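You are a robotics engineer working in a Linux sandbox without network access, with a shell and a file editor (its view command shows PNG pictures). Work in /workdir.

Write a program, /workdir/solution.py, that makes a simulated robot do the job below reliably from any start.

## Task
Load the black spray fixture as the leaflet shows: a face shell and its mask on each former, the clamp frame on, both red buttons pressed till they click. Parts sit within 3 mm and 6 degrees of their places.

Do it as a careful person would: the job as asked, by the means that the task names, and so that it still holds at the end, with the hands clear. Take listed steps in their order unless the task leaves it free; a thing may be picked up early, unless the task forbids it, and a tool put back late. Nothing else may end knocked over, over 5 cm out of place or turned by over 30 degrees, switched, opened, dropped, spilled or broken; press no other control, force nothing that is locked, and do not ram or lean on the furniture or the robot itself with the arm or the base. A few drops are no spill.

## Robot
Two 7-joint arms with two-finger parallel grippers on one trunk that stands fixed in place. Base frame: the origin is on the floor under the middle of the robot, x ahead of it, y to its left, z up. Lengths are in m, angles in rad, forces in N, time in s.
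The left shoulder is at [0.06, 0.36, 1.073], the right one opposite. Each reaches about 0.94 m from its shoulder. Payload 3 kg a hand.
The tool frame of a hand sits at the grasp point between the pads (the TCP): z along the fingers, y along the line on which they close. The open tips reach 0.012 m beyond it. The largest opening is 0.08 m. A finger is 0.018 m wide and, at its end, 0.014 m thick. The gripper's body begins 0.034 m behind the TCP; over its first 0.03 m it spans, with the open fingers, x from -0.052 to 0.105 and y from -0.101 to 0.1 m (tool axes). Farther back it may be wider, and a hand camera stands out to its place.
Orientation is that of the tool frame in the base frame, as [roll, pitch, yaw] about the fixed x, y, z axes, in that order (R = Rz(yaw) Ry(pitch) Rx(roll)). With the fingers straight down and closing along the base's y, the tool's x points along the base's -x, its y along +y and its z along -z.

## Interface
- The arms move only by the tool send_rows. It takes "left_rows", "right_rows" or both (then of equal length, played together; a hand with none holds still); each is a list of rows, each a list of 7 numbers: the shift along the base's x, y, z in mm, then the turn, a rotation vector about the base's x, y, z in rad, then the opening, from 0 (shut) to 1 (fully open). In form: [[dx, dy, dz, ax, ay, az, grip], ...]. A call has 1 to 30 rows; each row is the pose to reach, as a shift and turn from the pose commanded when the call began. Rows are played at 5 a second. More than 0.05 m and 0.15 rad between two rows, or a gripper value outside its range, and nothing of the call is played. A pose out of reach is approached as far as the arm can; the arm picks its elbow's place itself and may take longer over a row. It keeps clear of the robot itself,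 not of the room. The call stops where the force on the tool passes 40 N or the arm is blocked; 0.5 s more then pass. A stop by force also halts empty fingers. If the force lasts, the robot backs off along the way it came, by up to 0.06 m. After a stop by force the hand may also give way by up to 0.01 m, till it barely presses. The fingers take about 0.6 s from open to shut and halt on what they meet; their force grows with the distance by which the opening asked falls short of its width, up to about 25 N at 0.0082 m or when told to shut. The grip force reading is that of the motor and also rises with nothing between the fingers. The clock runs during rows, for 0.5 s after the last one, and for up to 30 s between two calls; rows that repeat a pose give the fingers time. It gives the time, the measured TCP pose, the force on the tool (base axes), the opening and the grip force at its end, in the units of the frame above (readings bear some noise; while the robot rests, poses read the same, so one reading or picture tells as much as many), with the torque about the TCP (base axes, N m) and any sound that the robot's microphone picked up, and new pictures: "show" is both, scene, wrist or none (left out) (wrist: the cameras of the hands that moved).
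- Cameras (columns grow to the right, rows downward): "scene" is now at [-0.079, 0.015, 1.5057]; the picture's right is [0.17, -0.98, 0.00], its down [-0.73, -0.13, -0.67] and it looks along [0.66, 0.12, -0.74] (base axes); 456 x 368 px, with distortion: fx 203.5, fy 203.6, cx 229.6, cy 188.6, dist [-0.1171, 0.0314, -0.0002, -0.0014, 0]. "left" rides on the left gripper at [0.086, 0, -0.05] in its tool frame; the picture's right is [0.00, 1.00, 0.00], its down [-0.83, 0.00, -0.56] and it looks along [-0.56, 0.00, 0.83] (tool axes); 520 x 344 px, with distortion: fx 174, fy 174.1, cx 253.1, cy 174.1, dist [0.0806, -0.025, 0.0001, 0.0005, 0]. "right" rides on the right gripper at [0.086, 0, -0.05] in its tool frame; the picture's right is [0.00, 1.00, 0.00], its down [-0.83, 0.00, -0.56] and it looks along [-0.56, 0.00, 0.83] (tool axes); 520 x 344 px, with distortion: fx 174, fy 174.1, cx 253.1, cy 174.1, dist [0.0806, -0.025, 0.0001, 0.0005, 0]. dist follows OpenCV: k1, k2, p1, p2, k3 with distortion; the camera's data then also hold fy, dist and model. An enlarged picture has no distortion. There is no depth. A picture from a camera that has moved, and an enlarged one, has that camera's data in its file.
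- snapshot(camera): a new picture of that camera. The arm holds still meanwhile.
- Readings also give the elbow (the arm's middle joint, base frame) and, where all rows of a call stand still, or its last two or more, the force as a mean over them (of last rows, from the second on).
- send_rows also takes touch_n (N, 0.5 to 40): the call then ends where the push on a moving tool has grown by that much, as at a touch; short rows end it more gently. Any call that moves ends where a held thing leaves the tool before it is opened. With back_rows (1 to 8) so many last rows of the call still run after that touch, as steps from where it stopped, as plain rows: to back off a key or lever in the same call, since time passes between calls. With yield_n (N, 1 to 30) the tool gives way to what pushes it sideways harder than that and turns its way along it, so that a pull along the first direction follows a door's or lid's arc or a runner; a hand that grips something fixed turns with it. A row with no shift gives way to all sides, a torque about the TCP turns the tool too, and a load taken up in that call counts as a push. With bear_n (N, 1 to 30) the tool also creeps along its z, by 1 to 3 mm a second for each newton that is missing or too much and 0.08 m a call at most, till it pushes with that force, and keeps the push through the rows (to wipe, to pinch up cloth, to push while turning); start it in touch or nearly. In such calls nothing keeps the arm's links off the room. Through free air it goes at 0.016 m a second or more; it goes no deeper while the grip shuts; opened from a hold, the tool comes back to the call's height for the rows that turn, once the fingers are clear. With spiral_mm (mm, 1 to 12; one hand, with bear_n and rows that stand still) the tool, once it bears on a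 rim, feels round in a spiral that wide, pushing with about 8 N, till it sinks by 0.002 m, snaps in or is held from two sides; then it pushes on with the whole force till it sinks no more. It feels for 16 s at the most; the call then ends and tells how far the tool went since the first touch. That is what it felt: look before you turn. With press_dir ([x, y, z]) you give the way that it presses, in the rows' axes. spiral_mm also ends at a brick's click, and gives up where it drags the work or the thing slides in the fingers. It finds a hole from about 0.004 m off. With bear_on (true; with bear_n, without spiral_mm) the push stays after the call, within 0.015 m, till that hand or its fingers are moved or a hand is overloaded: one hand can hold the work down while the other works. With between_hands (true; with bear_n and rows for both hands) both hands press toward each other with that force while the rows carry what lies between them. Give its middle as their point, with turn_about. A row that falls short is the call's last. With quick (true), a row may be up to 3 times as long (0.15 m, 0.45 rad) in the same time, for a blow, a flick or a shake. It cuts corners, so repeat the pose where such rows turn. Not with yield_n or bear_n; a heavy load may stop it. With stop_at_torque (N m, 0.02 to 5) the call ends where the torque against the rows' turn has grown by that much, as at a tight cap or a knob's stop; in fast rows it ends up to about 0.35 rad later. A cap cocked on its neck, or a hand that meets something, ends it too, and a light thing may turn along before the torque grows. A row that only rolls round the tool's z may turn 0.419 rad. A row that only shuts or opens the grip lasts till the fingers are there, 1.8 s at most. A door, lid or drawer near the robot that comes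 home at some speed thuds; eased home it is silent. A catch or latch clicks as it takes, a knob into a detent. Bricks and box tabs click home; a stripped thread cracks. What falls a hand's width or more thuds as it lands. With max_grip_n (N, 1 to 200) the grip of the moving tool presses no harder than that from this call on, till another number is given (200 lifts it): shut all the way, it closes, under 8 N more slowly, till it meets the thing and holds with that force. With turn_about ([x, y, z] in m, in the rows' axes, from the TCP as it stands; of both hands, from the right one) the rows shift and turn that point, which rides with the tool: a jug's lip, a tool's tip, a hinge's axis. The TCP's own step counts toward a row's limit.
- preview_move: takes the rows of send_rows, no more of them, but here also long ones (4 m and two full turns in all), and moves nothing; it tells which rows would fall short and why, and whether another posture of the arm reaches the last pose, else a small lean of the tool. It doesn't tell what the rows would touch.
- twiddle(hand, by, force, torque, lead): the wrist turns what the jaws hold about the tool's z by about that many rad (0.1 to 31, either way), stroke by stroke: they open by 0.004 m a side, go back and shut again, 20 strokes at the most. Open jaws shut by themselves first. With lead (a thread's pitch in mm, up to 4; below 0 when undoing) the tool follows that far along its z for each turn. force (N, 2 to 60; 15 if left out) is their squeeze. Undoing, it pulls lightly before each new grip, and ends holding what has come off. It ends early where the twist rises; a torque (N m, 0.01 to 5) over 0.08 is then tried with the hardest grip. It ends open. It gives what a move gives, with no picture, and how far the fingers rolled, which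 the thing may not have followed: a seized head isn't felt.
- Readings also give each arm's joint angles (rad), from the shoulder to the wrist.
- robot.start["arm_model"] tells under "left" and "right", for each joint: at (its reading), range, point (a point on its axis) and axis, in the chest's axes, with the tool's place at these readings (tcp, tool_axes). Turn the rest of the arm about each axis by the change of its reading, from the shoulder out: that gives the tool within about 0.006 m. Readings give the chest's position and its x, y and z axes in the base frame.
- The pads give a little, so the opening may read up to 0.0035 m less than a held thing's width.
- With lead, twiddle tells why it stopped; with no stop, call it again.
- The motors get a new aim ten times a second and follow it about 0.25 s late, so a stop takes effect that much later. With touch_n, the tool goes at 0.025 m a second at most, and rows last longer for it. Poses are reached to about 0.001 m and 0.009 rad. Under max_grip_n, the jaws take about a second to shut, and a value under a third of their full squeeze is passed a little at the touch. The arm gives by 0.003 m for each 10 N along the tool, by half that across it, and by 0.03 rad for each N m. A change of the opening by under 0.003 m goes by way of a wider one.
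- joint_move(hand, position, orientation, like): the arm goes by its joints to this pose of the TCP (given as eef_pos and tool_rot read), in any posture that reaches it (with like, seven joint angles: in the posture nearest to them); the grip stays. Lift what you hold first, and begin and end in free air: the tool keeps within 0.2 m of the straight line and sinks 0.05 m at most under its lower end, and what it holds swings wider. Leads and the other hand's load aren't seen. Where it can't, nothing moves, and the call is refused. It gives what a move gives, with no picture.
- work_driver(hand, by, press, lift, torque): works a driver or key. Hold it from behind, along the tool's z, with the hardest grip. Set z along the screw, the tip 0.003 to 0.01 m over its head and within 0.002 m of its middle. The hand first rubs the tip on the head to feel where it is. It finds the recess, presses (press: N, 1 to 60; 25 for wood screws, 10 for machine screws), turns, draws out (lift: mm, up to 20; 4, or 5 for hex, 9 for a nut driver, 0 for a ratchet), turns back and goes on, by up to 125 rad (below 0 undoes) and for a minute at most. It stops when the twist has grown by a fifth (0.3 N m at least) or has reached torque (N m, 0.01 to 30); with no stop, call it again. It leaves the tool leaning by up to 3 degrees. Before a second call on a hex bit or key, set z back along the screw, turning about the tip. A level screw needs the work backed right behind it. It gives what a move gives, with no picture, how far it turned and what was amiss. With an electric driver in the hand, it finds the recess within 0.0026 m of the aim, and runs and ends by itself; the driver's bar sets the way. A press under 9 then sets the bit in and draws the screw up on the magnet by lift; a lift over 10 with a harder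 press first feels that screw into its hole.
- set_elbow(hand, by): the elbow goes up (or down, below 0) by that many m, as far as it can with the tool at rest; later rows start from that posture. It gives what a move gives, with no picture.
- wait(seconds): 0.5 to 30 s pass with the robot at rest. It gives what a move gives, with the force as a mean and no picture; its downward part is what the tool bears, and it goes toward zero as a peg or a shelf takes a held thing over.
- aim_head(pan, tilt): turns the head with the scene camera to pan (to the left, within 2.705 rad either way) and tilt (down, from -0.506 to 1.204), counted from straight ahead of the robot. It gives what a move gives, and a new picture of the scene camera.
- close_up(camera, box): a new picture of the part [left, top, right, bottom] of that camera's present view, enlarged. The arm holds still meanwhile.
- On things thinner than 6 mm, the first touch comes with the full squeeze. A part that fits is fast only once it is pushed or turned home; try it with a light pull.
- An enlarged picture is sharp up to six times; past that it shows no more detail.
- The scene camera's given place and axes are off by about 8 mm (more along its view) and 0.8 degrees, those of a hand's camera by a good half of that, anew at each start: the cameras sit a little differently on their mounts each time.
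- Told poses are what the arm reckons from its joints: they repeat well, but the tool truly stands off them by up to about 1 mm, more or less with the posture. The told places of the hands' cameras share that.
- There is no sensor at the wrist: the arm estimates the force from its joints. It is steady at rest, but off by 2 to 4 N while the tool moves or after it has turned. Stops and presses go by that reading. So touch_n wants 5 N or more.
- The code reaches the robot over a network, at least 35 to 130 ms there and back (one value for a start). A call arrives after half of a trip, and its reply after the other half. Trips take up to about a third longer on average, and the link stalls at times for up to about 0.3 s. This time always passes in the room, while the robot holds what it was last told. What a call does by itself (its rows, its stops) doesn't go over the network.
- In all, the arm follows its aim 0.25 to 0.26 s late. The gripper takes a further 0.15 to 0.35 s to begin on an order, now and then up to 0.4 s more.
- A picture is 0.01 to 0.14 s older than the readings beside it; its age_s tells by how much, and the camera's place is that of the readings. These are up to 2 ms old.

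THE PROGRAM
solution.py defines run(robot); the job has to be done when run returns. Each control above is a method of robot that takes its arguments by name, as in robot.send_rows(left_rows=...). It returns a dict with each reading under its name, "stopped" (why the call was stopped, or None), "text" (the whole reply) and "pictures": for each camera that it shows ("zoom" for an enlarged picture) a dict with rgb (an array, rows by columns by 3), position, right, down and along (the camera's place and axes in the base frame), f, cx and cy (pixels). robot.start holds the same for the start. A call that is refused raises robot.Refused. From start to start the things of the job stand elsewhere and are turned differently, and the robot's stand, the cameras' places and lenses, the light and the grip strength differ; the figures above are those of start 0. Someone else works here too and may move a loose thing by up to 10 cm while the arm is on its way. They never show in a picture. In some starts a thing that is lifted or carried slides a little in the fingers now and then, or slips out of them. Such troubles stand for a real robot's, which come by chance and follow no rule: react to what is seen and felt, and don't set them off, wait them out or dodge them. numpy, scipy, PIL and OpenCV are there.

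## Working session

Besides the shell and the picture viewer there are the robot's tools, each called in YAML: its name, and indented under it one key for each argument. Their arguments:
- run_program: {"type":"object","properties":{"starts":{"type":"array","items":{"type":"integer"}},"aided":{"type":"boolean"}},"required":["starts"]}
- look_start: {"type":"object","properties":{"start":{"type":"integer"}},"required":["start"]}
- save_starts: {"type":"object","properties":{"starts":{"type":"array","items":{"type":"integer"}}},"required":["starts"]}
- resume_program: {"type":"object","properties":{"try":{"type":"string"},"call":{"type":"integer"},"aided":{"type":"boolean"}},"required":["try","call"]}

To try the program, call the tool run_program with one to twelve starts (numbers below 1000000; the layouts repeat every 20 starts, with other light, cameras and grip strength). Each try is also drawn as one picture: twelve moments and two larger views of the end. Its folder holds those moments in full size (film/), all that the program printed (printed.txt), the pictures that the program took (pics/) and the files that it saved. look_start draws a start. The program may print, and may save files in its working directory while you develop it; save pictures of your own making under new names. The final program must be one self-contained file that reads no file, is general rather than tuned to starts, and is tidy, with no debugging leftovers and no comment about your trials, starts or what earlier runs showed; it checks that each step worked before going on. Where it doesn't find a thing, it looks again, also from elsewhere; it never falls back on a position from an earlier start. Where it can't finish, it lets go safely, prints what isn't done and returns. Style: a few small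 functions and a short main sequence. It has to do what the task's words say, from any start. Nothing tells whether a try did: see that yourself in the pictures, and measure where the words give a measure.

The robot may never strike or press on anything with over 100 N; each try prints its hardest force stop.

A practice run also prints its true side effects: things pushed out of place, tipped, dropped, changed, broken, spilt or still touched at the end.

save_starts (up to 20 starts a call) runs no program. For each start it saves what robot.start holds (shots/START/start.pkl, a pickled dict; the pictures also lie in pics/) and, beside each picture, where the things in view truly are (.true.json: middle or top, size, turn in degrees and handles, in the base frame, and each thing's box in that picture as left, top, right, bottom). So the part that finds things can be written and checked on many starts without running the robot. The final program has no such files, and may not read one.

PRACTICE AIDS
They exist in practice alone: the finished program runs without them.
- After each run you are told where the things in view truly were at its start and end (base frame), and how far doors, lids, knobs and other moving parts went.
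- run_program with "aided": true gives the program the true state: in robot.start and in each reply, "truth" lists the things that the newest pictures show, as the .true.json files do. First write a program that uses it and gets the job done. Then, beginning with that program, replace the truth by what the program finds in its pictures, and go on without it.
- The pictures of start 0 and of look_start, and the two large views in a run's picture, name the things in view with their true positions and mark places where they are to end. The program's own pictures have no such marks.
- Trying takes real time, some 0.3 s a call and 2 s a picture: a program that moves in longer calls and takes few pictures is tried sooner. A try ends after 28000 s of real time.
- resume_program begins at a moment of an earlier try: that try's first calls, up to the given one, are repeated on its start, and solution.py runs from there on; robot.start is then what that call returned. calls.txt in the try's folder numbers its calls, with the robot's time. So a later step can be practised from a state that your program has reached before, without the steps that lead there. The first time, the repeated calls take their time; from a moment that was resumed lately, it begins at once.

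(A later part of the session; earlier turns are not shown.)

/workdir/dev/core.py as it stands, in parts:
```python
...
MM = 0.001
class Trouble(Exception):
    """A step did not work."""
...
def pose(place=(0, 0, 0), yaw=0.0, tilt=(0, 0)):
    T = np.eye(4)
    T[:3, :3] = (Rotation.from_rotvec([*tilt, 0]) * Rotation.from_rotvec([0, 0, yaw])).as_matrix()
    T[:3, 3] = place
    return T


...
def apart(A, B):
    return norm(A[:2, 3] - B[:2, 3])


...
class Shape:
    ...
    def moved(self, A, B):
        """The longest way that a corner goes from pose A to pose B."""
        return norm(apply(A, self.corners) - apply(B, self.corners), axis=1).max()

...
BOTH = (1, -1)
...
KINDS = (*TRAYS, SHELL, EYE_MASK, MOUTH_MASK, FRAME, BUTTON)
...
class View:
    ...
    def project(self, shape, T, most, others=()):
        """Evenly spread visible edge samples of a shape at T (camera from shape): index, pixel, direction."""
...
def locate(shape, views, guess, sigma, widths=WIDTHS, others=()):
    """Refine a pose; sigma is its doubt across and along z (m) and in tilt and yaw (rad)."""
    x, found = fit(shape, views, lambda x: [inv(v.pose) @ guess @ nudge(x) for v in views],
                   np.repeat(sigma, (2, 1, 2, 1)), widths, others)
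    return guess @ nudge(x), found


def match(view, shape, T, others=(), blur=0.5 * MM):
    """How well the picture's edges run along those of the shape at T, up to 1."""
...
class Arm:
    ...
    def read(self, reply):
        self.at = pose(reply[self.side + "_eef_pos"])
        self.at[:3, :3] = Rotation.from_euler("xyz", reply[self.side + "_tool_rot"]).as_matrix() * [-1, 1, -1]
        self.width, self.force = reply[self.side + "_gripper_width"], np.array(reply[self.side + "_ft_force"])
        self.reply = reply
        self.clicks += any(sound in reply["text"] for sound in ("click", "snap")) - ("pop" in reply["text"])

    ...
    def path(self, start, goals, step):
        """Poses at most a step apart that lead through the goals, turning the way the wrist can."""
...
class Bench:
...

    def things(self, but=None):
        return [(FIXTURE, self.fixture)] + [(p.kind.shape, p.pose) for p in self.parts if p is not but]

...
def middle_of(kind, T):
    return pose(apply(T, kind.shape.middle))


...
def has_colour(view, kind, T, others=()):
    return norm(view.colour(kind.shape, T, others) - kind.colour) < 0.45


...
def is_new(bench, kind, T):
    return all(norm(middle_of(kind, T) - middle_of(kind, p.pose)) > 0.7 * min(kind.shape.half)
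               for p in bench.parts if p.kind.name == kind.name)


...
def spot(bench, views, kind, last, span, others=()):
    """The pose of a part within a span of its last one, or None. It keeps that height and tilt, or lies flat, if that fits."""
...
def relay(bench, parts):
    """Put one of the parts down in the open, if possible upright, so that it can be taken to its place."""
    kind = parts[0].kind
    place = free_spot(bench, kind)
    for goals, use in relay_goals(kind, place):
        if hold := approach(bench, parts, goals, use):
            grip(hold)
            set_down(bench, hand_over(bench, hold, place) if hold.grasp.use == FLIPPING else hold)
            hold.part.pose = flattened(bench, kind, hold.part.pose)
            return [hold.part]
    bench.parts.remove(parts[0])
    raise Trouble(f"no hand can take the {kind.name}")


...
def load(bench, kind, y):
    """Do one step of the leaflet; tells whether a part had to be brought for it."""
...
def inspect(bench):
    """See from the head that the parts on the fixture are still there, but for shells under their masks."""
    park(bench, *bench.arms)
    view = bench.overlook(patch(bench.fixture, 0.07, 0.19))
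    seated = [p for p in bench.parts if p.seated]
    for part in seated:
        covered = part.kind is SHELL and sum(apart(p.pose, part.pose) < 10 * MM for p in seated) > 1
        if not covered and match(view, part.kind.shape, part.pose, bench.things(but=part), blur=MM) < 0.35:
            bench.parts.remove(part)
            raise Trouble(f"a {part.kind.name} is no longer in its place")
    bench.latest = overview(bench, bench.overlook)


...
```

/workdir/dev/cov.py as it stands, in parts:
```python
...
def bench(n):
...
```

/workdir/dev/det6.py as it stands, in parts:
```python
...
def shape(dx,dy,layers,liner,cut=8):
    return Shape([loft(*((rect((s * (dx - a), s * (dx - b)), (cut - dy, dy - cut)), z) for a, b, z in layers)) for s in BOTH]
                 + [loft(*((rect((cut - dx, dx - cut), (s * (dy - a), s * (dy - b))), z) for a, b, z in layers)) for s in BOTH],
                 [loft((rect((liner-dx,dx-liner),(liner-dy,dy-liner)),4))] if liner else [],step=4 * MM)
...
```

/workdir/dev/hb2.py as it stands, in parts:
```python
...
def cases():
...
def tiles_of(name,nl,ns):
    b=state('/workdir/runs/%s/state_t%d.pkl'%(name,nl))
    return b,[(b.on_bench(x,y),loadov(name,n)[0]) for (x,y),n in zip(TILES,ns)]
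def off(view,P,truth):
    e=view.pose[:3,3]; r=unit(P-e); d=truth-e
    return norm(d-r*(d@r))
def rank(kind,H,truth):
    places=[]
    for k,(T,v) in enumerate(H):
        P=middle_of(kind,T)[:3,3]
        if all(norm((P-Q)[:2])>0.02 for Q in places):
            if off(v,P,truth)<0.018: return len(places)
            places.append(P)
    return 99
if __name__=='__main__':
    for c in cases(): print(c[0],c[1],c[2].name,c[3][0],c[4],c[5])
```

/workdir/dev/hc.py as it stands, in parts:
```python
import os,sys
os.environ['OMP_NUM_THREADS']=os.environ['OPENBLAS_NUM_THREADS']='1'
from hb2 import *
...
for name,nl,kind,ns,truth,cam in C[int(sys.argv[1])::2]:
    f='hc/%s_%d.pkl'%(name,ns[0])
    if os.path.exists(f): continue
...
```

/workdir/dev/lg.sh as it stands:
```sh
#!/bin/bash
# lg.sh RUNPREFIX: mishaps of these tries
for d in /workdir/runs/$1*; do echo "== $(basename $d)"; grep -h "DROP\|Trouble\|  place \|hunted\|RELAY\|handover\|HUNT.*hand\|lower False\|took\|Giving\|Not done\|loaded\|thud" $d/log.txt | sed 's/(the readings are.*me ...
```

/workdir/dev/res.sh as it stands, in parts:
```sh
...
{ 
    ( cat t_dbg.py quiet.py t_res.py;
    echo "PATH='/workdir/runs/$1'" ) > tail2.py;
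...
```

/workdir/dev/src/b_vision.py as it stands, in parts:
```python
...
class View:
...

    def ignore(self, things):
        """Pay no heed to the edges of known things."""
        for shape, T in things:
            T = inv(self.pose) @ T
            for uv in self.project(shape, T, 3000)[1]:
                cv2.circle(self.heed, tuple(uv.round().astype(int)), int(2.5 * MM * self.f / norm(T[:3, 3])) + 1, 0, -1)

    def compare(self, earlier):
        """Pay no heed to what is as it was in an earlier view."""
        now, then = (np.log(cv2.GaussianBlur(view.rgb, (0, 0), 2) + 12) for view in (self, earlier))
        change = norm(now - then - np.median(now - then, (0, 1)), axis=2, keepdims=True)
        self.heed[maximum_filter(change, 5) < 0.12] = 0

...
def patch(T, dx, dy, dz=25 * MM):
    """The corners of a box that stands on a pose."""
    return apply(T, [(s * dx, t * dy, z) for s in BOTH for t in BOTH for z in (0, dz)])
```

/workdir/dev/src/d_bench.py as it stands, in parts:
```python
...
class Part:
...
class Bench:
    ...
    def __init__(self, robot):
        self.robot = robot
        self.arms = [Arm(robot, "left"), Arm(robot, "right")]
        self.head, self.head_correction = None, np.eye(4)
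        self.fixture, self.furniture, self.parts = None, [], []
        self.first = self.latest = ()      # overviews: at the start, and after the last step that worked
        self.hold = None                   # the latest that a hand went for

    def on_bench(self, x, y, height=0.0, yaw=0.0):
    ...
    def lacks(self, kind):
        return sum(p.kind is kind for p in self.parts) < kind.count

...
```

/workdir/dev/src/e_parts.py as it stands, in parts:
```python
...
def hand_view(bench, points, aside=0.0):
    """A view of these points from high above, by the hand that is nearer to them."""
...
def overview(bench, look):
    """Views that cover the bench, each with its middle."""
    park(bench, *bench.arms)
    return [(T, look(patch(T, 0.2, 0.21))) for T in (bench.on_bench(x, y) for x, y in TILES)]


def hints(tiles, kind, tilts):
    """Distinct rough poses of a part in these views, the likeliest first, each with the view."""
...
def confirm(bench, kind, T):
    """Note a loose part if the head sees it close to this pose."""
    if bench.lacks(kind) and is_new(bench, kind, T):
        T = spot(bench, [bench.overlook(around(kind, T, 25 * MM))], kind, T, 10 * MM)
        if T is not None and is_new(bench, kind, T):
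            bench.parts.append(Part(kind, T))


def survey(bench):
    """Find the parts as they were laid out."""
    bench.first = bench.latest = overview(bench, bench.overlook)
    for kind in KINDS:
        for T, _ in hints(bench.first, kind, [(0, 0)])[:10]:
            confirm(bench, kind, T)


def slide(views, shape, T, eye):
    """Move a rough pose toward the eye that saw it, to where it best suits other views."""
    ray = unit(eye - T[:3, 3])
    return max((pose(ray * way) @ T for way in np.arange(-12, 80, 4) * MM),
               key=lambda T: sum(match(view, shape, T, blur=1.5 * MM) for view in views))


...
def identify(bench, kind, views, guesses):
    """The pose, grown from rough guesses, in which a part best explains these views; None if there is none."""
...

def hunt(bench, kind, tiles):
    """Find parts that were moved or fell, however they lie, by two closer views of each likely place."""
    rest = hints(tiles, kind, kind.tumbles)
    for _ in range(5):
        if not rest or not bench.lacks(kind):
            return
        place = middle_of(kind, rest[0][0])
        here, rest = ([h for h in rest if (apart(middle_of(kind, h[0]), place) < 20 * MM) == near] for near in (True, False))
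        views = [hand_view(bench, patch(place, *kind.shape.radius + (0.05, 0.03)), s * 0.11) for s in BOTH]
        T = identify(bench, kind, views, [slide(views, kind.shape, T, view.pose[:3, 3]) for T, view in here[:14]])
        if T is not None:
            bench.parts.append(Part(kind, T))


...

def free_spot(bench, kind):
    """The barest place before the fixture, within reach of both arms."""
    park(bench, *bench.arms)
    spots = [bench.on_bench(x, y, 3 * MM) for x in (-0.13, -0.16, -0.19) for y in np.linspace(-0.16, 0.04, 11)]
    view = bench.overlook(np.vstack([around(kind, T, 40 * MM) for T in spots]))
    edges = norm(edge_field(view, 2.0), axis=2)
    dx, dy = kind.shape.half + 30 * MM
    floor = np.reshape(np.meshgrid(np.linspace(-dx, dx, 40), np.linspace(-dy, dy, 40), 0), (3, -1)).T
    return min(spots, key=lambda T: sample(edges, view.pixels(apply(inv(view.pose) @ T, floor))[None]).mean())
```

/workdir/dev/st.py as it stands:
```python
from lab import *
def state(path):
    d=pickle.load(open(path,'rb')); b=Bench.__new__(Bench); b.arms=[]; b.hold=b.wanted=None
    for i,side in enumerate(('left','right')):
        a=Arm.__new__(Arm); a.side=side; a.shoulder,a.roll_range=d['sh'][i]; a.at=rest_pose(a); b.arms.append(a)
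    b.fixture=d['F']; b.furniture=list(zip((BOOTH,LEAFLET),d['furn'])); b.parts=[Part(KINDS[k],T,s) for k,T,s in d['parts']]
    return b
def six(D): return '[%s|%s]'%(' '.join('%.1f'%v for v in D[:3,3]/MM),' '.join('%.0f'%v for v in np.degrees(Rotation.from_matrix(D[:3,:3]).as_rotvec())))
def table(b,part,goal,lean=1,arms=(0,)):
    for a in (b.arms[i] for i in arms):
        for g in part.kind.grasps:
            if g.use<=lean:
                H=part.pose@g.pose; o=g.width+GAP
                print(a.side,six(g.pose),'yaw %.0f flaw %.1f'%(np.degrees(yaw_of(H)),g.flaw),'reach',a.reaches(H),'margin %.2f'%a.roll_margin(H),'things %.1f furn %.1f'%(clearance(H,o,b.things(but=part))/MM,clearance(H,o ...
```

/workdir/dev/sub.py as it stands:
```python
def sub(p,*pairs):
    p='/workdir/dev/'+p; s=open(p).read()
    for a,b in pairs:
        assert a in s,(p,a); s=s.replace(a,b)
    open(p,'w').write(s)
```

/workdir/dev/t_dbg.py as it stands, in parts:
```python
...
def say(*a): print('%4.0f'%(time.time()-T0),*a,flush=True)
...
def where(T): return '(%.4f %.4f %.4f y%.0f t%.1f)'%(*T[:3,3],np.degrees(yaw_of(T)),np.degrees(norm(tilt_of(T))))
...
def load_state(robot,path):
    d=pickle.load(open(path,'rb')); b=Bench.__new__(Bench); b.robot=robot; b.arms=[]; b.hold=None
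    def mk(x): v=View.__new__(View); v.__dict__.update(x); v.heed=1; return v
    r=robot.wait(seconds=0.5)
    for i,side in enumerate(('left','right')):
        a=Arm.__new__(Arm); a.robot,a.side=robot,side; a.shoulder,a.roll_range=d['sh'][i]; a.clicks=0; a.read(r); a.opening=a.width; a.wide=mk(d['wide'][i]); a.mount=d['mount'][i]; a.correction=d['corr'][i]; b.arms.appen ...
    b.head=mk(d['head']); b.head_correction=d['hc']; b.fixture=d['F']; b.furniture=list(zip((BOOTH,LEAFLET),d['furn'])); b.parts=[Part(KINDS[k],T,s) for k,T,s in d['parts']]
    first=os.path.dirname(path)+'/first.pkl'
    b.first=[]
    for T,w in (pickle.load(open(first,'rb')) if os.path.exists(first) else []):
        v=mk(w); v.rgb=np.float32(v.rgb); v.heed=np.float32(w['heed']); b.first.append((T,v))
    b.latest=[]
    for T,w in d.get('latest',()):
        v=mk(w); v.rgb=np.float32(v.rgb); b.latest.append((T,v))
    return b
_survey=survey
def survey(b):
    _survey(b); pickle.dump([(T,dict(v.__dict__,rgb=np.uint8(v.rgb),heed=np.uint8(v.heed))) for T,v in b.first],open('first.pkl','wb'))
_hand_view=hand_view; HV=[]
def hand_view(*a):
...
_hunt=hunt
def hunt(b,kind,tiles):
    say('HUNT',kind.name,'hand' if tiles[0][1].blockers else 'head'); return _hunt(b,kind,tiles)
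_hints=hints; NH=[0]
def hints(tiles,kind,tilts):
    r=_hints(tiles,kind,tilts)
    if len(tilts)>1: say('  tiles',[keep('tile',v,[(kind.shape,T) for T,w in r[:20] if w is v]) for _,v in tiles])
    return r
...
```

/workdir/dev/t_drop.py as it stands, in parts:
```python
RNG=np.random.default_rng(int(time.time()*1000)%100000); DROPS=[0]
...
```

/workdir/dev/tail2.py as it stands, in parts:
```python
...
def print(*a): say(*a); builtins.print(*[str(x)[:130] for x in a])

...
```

```bash
cd /workdir/dev; sleep 240; ls hc | wc -l; cat > he.py <<'E'
import os,sys
os.environ['OMP_NUM_THREADS']=os.environ['OPENBLAS_NUM_THREADS']='1'
from hb2 import *
cv2.setNumThreads(1)
def coarse(kind,hits,tiles,n=150):
    step=3*MM if kind.shape.radius<0.1 else 4.5*MM; kept=[]
    for s,tilt,T,k in sorted(hits,key=lambda h:-h[0]*(1-0.3*np.sin(norm(h[1]))))[:n]:
        if all(kind.shape.moved(T,o)>2.5*step for o,_ in kept): kept.append((T,tiles[k][1]))
    return kept
def refine(b,kind,H):
    out=[]
    for T,v in H:
        T2,f=locate(kind.shape,[v],T,(4*MM,4*MM,0.25,0.2),(3,2,1.5,1,0.7))
        i,_,_=v.project(kind.shape,inv(v.pose)@T2,10000)
        out.append(dict(T=T,T2=T2,v=v,found=f,m=match(v,kind.shape,T2),mo=match(v,kind.shape,T2,b.things()),col=has_colour(v,kind,T2),new=is_new(b,kind,T2),len=kind.shape.weight[i].sum()))
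    return out
if __name__=='__main__':
  os.makedirs('he',exist_ok=True)
  for name,nl,kind,ns,truth,cam in cases()[::-1][int(sys.argv[1])::2]:
    f='hc/%s_%d.pkl'%(name,ns[0])
    if not os.path.exists(f) or os.path.exists('he'+f[2:]): continue
    A,B=pickle.load(open(f,'rb')); res=[]
    for mode,hits in enumerate((A,B)):
        b,tiles=tiles_of(name,nl,ns); t=time.time()
        if mode:
            for _,v in tiles: v.heed=np.ones((*v.rgb.shape[:2],1),np.float32)
        H=coarse(kind,hits,tiles,300); R=refine(b,kind,H)
        for r in R: r['k']=[v for _,v in tiles].index(r['v']); r['eye']=r.pop('v').pose
        res.append(R); print(name,ns[0],kind.name,mode,len(H),'%.0fs'%(time.time()-t),flush=True)
    pickle.dump(res,open('he'+f[2:],'wb'))
E
pgrep -f hc.py
```

```text
52
9883
```

```bash
cd /workdir/dev; (nohup python3 he.py 0 > he0.out 2>&1 &) ; sleep 100; (nohup python3 he.py 1 > he1.out 2>&1 &); sleep 400; ls hc he | wc -l; head -8 he0.out
```

```text
111
032_start308 145 steel mouth mask 0 299 12s
032_start308 145 steel mouth mask 1 299 13s
032_start308 93 steel mouth mask 0 300 11s
032_start308 93 steel mouth mask 1 300 11s
032_start308 42 face shell 0 249 5s
032_start308 42 face shell 1 268 6s
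032_start305 56 steel mouth mask 0 291 10s
032_start305 56 steel mouth mask 1 297 11s
```

```bash
cd /workdir/dev; cat > hr.py <<'E'
from hb2 import *
class V: pass
def rk(kind,R,key,truth,Tk='T2'):
    H=[]
    for r in sorted(R,key=lambda r:-key(r)):
        v=V(); v.pose=r['eye']; H.append((r[Tk],v))
    return rank(kind,H,truth)
rows=[]
for name,nl,kind,ns,truth,cam in cases():
    f='he/%s_%d.pkl'%(name,ns[0])
    if not os.path.exists(f): continue
    out=[]
    for R in pickle.load(open(f,'rb')):
        for i,r in enumerate(R): r['i']=i; r['side']=np.sqrt(max(0,1-r['T2'][2,2]**2))
        best=max([r['m'] for r in R if off(type('v',(),{'pose':r['eye']}),middle_of(kind,r['T2'])[:3,3],truth)<0.018],default=0)
        out+=[rk(kind,R[:150],lambda r:-r['i'],truth,'T'),
              rk(kind,R[:150],lambda r:r['m']*r['col']*r['new'],truth),
              rk(kind,R,lambda r:r['m']*r['col']*r['new'],truth),
              rk(kind,R,lambda r:r['m']*r['col']*r['new']*(1-.3*r['side']),truth),
              rk(kind,R,lambda r:r['found']*r['col']*r['new']*(1-.15*r['side']),truth),
              int(100*best)]
    rows.append(out); print('%-13s%4d %-6s %s'%(name,ns[0],kind.name[:5],cam),' '.join('%3d'%x for x in out[:6]),' | ',' '.join('%3d'%x for x in out[6:]))
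rows=np.array(rows); print('top1',(rows==0).sum(0)); print('top5',(rows<5).sum(0)); print('top15',(rows<15).sum(0),len(rows))
E
python3 hr.py
```

```text
027_start40    31 face   head   0   0   0   0   0  78  |    3   4   4   0   1  82
027_start40    52 face   head   0   0   0   0   0  65  |    0   0   0   0   0  91
027_start40   108 red b  head   0   0   0   0   0  74  |    0   0   0   0   0  84
027_start44    47 steel  head  13  19  27  26  10  15  |    2   8   9   7  35  55
027_start44    63 steel  hand  99  99  99  99  99   0  |   22  34  54  47  45  33
027_start49    31 face   head   0   0   0   0   0  52  |    3   2   2   0   0  87
027_start49    52 face   head   0   1   1   0   0  53  |    4   0   0   0   0  89
027_start49    75 face   head   0   0   0   0   0  67  |    1   0   0   0   0  90
027_start49   103 face   head   0   0   0   0   0  74  |    2   0   0   0   0  91
027_start49   128 face   head   0   0   0   0   0  80  |    3   0   0   0   0  90
027_start49   164 steel  head   0   0   0   0   0  71  |    1   0   0   0   0  71
027_start54    47 steel  head  30  23  34  99   2  15  |   99  99  99  99  99   0
027_start54    89 steel  head   0  40  64  65  64  53  |    0  45  76  78  77  60
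027_start55    31 face   head   0   0   0   0   0  61  |    2   0   0   0   0  94
027_start55    57 face   head   0   0   1   1   0  78  |    2   9  14   8   6  91
027_start55    77 face   head   0   0   0   0   0  70  |    3   0   0   0   0  92
027_start56    34 face   head   0   0   0   0   0  60  |    1   0   0   0   0  93
027_start56    67 brass  head   0   0   0   0   0  69  |    1   0   0   0   0  73
027_start56    90 steel  head   0   0   0   0   0  72  |    1   0   0   0   0  72
027_start57    28 face   head   0   0   0   0   0  83  |    2   0   0   0   0  89
027_start57    52 face   head   0   0   0   0   0  92  |    2   0   0   0   0  92
027_start57    88 face   head   0   0   0   0   0  65  |    3   0   0   0   0  90
027_start58    49 steel  head   0   0   0   0   0  58  |    1   0   0   0   0  72
027_start58    68 steel  head   0   1   2   0   0  35  |    1   0   0   0   0  68
027_start58    86 steel  head   1   1   1   0   0  35  |    2   0   0   0   0  69
027_start58   102 steel  hand  99  99  99  99  99   0  |   99  99  18   7   3  44
029_start37    56 steel  head   0   0   0   0   0  77  |    1   0   0   0   0  77
029_start37    79 clamp  head   0   0   0   0   0  80  |    0   0   0   0   0  80
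029_start44    36 face   head   0   0   0   0   0  91  |    2   0   0   0   0  91
029_start44    76 steel  head   0   0   0   0   0  44  |   28  27  41  36  11  42
029_start44   102 clamp  head   0   0   0   0   0  66  |    0   0   0   0   0  65
029_start54    40 face   head   0   0   0   0   0  84  |    5   3   3   3   0  85
029_start54   219 red b  head   0   0   0   0   0   8  |    1   1   1   1   1  65
029_start55    52 steel  head   0   0   0   0   0  75  |    1   0   0   0   0  75
029_start55    78 clamp  head   0   7   7   7   7  66  |    0   4   4   4   4  66
029_start57    33 face   head   0   0   0   0   0  92  |    2   0   0   0   0  92
029_start57    65 face   head   0   0   0   0   0  80  |    3   0   0   0   0  89
029_start57    91 brass  head   0   1   1   0   1  77  |    0  16  16   4   6  77
029_start58    52 steel  head   0   0   0   0   1  74  |    1  32  19  15  25  74
029_start58    79 clamp  head   0   0   0   0   0  71  |    0   0   0   0   0  77
030_start54     5 red b  head   0   0   0   0   0  64  |    1   0   0   0   0  64
031_start202   48 brass  head   0   0   0   1   0  25  |    1  26  26  26  26  71
031_start203   48 brass  head   0   0   0   0   0  77  |    1   0   0   0   0  77
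031_start214   32 face   head   0   0   0   0   0  88  |    3   1   1   0   2  88
032_start203   36 face   head   0   0   0   0   0  91  |    3   0   0   0   0  91
032_start203   60 face   head   0   0   0   0   0  91  |    3   0   0   0   0  91
032_start216   32 face   head   0   0   0   0   0  95  |    1   0   0   0   0  95
032_start305   56 steel  head   0   0   0   0   0  75  |    0   0   0   0   0  75
032_start307   32 face   head   0   0   0   0   0  81  |    2   0   0   0   0  89
032_start308   42 face   head   0   0   0   0   0  72  |    5  13  14   6   0  79
032_start308   77 steel  head   0   0   0   0   0  65  |    0   2   2   0   0  65
032_start308   93 steel  head   0   0   0   0   0  70  |    0   0   0   0   0  70
032_start308  113 steel  head  99  99  99  99  99   0  |   31  42  70  69  73  59
032_start308  145 steel  hand  40  57  89  91  92  43  |   14  60 102 101 101  51
top1 [47 42 41 44 44  3 11 34 34 38 38  1]
top5 [48 46 46 46 47  3 46 41 41 42 43  1]
top15 [49 47 47 47 49  4 49 44 44 46 46  1] 54
```

```bash
cd /workdir/dev; cat > hr2.py <<'E'
from he import *
rows=[]
for name,nl,kind,ns,truth,cam in cases():
    A,B=pickle.load(open('hc/%s_%d.pkl'%(name,ns[0]),'rb')); b,tiles=tiles_of(name,nl,ns)
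    # as in review: the lost part is not listed
    b.parts=[p for p in b.parts if p.seated or p.kind is not kind or norm(middle_of(kind,p.pose)[:3,3]-truth)>0.03]
    out=[rank(kind,[h for h in coarse(kind,hits,tiles) if is_new(b,kind,h[0])],truth) for hits in (A,[h for h in B if norm(h[1])==0],B)]
    rows.append(out)
    if max(out)>0: print(name,ns[0],kind.name,cam,out)
rows=np.array(rows); print((rows==0).sum(0),(rows<5).sum(0),(rows.min(1)<5).sum(),len(rows))
E
python3 hr2.py; echo; for d in ../runs/03[123]*; do n=$(sed '/LOAD 1 /q' $d/log.txt | grep -c "spot.*NONE"); m=$(sed '/LOAD 1 /q' $d/log.txt | grep -o "m0\...$" | sort | head -1); echo -n "$(basename $d | cut -c10-):$n:$m "; done
```

```text
027_start44 47 steel mouth mask head [13, 99, 1]
027_start44 63 steel mouth mask hand [99, 99, 21]
027_start49 31 face shell head [0, 1, 2]
027_start49 52 face shell head [0, 1, 2]
027_start49 75 face shell head [0, 1, 1]
027_start49 103 face shell head [0, 1, 0]
027_start49 128 face shell head [0, 1, 1]
027_start54 47 steel mouth mask head [30, 99, 99]
027_start58 86 steel mouth mask head [1, 0, 2]
027_start58 102 steel mouth mask hand [99, 12, 99]
029_start37 56 steel mouth mask head [0, 0, 1]
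029_start44 76 steel mouth mask head [0, 11, 27]
029_start44 102 clamp frame head [0, 99, 0]
029_start54 40 face shell head [0, 0, 5]
029_start54 219 red button head [0, 1, 1]
029_start57 65 face shell head [0, 0, 3]
031_start203 48 brass eye mask head [0, 0, 1]
032_start308 42 face shell head [0, 1, 5]
032_start308 113 steel mouth mask head [99, 1, 31]
032_start308 145 steel mouth mask hand [40, 2, 14]

200:0:m0.67 201:0:m0.71 202:0:m0.74 203:0:m0.73 204:0:m0.69 209:0:m0.72 214:0:m0.70 215:0:m0.76 216:0:m0.77 217:0:m0.74 218:0:m0.72 219:0:m0.69 203:0:m0.74 216:0:m0.78 305:0:m0.71 306:0:m0.70 307:0:m0.71 308:0:m0.64 310:0:m0.73 311:0:m0.77 312:0:m0.72 313:0:m0.75 328:0:m0.61 400:0:m0.69 401:0:m0.73 402:0:m0.71 404:0:m0.70 409:0:m0.75 414:0:m0.71 415:0:m0.77 417:0:m0.72 418:0:m0.75 419:0:m0.68 448:1:m0.61 Traceback (most recent call last):
  File "/workdir/dev/hr2.py", line 4, in <module>
    A,B=pickle.load(open('hc/%s_%d.pkl'%(name,ns[0]),'rb')); b,tiles=tiles_of(name,nl,ns)
                    ~~~~^^^^^^^^^^^^^^^^^^^^^^^^^^^^^^^^^^
FileNotFoundError: [Errno 2] No such file or directory: 'hc/033_start401_68.pkl'
```

```bash
cd /workdir/dev; cp -r src bak/src_033; python3 - <<'E'
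from sub import sub
import re
s=open('src/e_parts.py').read()
a=s.index('def hunt(bench'); z=s.index('def free_spot')
s=s[:a]+'''def leads(bench, kind):
    """Ever wider lists of hints at a missing part: in what has changed since the last step, where
    such a part was once seen, and, flat or tumbled, in all that the head and then the hands see."""
    tiles = overview(bench, bench.overlook)
    for (_, view), (_, then) in zip(tiles, bench.latest):
        view.compare(then)
    yield hints(tiles, kind, kind.tumbles)
    yield [(p.pose, bench.head) for p in bench.traces if p.kind is kind]
    for look in (bench.overlook, partial(hand_view, bench)):
        tiles = overview(bench, look)
        yield hints(tiles, kind, kind.tumbles[:1])
        yield hints(tiles, kind, kind.tumbles[1:])


def hunt(bench, kind):
    """Find the parts of a kind that were moved or fell, however they lie, by two closer views of each likely place."""
    def at(place, hint):
        return apart(middle_of(kind, hint[0]), place) < 20 * MM

    for stage, rest in enumerate(leads(bench, kind)):
        searched = bench.searched.setdefault((kind, stage), [])
        rest = sorted((h for h in rest if is_new(bench, kind, h[0])), key=lambda h: sum(at(T, h) for T in searched))
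        for _ in range(4):
            if not rest:
                break
            place = middle_of(kind, rest[0][0])
            here, rest = [h for h in rest if at(place, h)], [h for h in rest if not at(place, h)]
            views = [hand_view(bench, patch(place, *kind.shape.radius + (0.05, 0.03)), s * 0.11) for s in BOTH]
            T = identify(bench, kind, views, [slide(views, kind.shape, T, view.pose[:3, 3]) for T, view in here[:14]])
            searched.append(place)
            if T is not None:
                bench.parts.append(Part(kind, T))
            if not bench.lacks(kind):
                return bench.searched.clear()


def review(bench):
    """See that the loose parts are where they were, and hunt for the others and the one last handled."""
    last = [p for p in bench.parts if not p.seated]
    bench.parts, bench.traces = [p for p in bench.parts if p.seated], last + bench.traces
    for part in last:
        if not (bench.hold and part is bench.hold.part):
            confirm(bench, part.kind, part.pose)
    for kind in filter(bench.lacks, KINDS):
        hunt(bench, kind)


'''+s[z:]
open('src/e_parts.py','w').write(s)
sub('src/e_parts.py',('''    bench.first = bench.latest = overview(bench, bench.overlook)
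    for kind in KINDS:
        for T, _ in hints(bench.first, kind, [(0, 0)])[:10]:''','''    bench.latest = overview(bench, bench.overlook)
    for kind in KINDS:
        for T, _ in hints(bench.latest, kind, kind.tumbles[:1])[:15]:'''))
sub('src/d_bench.py',('''        self.first = self.latest = ()      # overviews: at the start, and after the last step that worked
        self.hold = None                   # the latest that a hand went for
''','''        self.latest = ()       # the overview after the last step that worked
        self.hold = None       # the latest that a hand went for
        self.traces = []       # loose parts as they were seen earlier
        self.searched = {}     # places, for each kind and stage of a hunt that has not ended yet
'''))
s=open('src/b_vision.py').read()
a=s.index('    def ignore(self'); z=s.index('    def compare(')
open('src/b_vision.py','w').write(s[:a]+s[z:])
s=open('t_dbg.py').read()
a=s.index("    first=os.path.dirname(path)"); z=s.index("    b.latest=[]")
s=s[:a]+"    b.traces=[]; b.searched={}\n"+s[z:]
a=s.index("_survey=survey"); z=s.index("_hand_view=hand_view")
s=s[:a]+s[z:]
s=s.replace('''def hunt(b,kind,tiles):
    say('HUNT',kind.name,'hand' if tiles[0][1].blockers else 'head'); return _hunt(b,kind,tiles)''','''_leads=leads; HUNTING=[0]
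def leads(b,kind):
    HUNTING[0]=1
    for i,r in enumerate(_leads(b,kind)): say('STAGE',i,kind.name,len(r),'hints'); yield r''').replace("    if len(tilts)>1: say(","    if HUNTING[0]: say('HUNT',kind.name,'hand' if tiles[0][1].blockers else 'head'); say(")
open('t_dbg.py','w').write(s)
E
sed -i 's/HUNT.\*hand/STAGE [1-9]/' lg.sh; grep -n "first\|ignore" src/*.py | grep -v '"""'; grep -n "tumbles" src/*.py | cut -c1-160; cat t_drop.py
```

```text
src/c_arm.py:64:        for first in range(0, len(poses), 22):
src/c_arm.py:65:            leg = poses[first:first + 22]
src/a_shapes.py:256:    tumbles: tuple = TUMBLES[:1]     # tilts in which it is hunted for
src/a_shapes.py:267:    colour=(0, 0), lies_at=4 * MM, stroke=10 * MM, tumbles=TUMBLES,
src/a_shapes.py:276:    colour=(0.17, -0.85), lies_at=4 * MM, seat=4.3 * MM, stroke=25.7 * MM, tumbles=TUMBLES,
src/a_shapes.py:287:    colour=(-0.38, 0.33), symmetry=2, lies_at=12 * MM, seat=19 * MM, stroke=26 * MM, tumbles=[(0, t) for t in (0, 0.5, 1, 1.5)],
src/a_shapes.py:294:    colour=(1.15, 0.08), symmetry=16, seat=34.5 * MM, stroke=10.5 * MM, tumbles=[(t, 0) for t in (0, 0.5, SQUARE, 2.6, np.pi)],
src/e_parts.py:109:        for T, _ in hints(bench.latest, kind, kind.tumbles[:1])[:15]:
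src/e_parts.py:159:    yield hints(tiles, kind, kind.tumbles)
src/e_parts.py:163:        yield hints(tiles, kind, kind.tumbles[:1])
src/e_parts.py:164:        yield hints(tiles, kind, kind.tumbles[1:])

RNG=np.random.default_rng(int(time.time()*1000)%100000); DROPS=[0]
PDROP={'face shell':0.1,'brass eye mask':0.3,'steel mouth mask':0.4,'clamp frame':0.6,'red button':0.4}
_carry=carry
def carry(b,hold,goal):
    arm=hold.arm
    if DROPS[0]>=3 or hold.origin is hold.goal or FIXTURE.gap(apply(inv(b.fixture),[hold.goal[:3,3]]))>0.03 or RNG.random()>PDROP[hold.part.kind.name]: return _carry(b,hold,goal)
    DROPS[0]+=1
    def go(*goals,**o):
        del arm.go
        ps=arm.path(arm.at,goals,o['step']); k=RNG.integers(3,len(ps)); h=RNG.uniform(0,0.04)*(hold.part.kind is SHELL); ps=[raised(T,h*min(1,i/4)) for i,T in enumerate(ps)]
        if k>3: arm.move(*ps[:k-3],step=0.02)
        rows=[[*((T-arm.at)[:3,3]/MM),*Rotation.from_matrix(T[:3,:3]@arm.at[:3,:3].T).as_rotvec(),0 if i<1 else 1] for i,T in enumerate(ps[k-3:k+3])]
        arm.read(b.robot.send_rows(**{arm.side+'_rows':np.array(rows).tolist()})); say('DROP',hold.part.kind.name,k,len(ps),where(arm.at))
        arm.opening=0.08; arm.move(raised(arm.at,0.02)); arm.jaws(0)
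        raise Trouble('injected drop')
    arm.go=go
    return _carry(b,hold,goal)
```

```bash
cd /workdir/dev; python3 - <<'E'
from sub import sub
sub('src/d_bench.py',('''    def things(self, but=None):''','''    def forget(self, *parts):
        self.parts, self.traces = [p for p in self.parts if p not in parts], [*parts, *self.traces]

    def things(self, but=None):'''))
sub('src/e_parts.py',('''    bench.parts, bench.traces = [p for p in bench.parts if p.seated], last + bench.traces
''','''    bench.forget(*last)
'''))
sub('src/g_job.py',('bench.parts.remove(parts[0])','bench.forget(parts[0])'),('bench.parts.remove(part)','bench.forget(part)'))
E
cat > t_blind.py <<'E'

BLIND=[0,0]
_grip2=grip
def grip(hold):
    if BLIND[0]<2 and hold.origin is not hold.goal and RNG.random()<0.12:
        BLIND[0]+=1; BLIND[1]=RNG.random()<0.5; say('DROP none, blind',hold.part.kind.name,where(hold.part.pose),'no trace' if BLIND[1] else '')
        raise Trouble('injected loss of sight')
    return _grip2(hold)
_hunt2=hunt
def hunt(b,kind):
    if BLIND[1]: b.traces=[]; BLIND[1]=0
    return _hunt2(b,kind)
E
cat t_dbg.py quiet.py t_drop.py t_blind.py > tail.py; ./build.sh tail.py; python3 -m pyflakes core.py 2>/dev/null
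```

```text
(no output)
```

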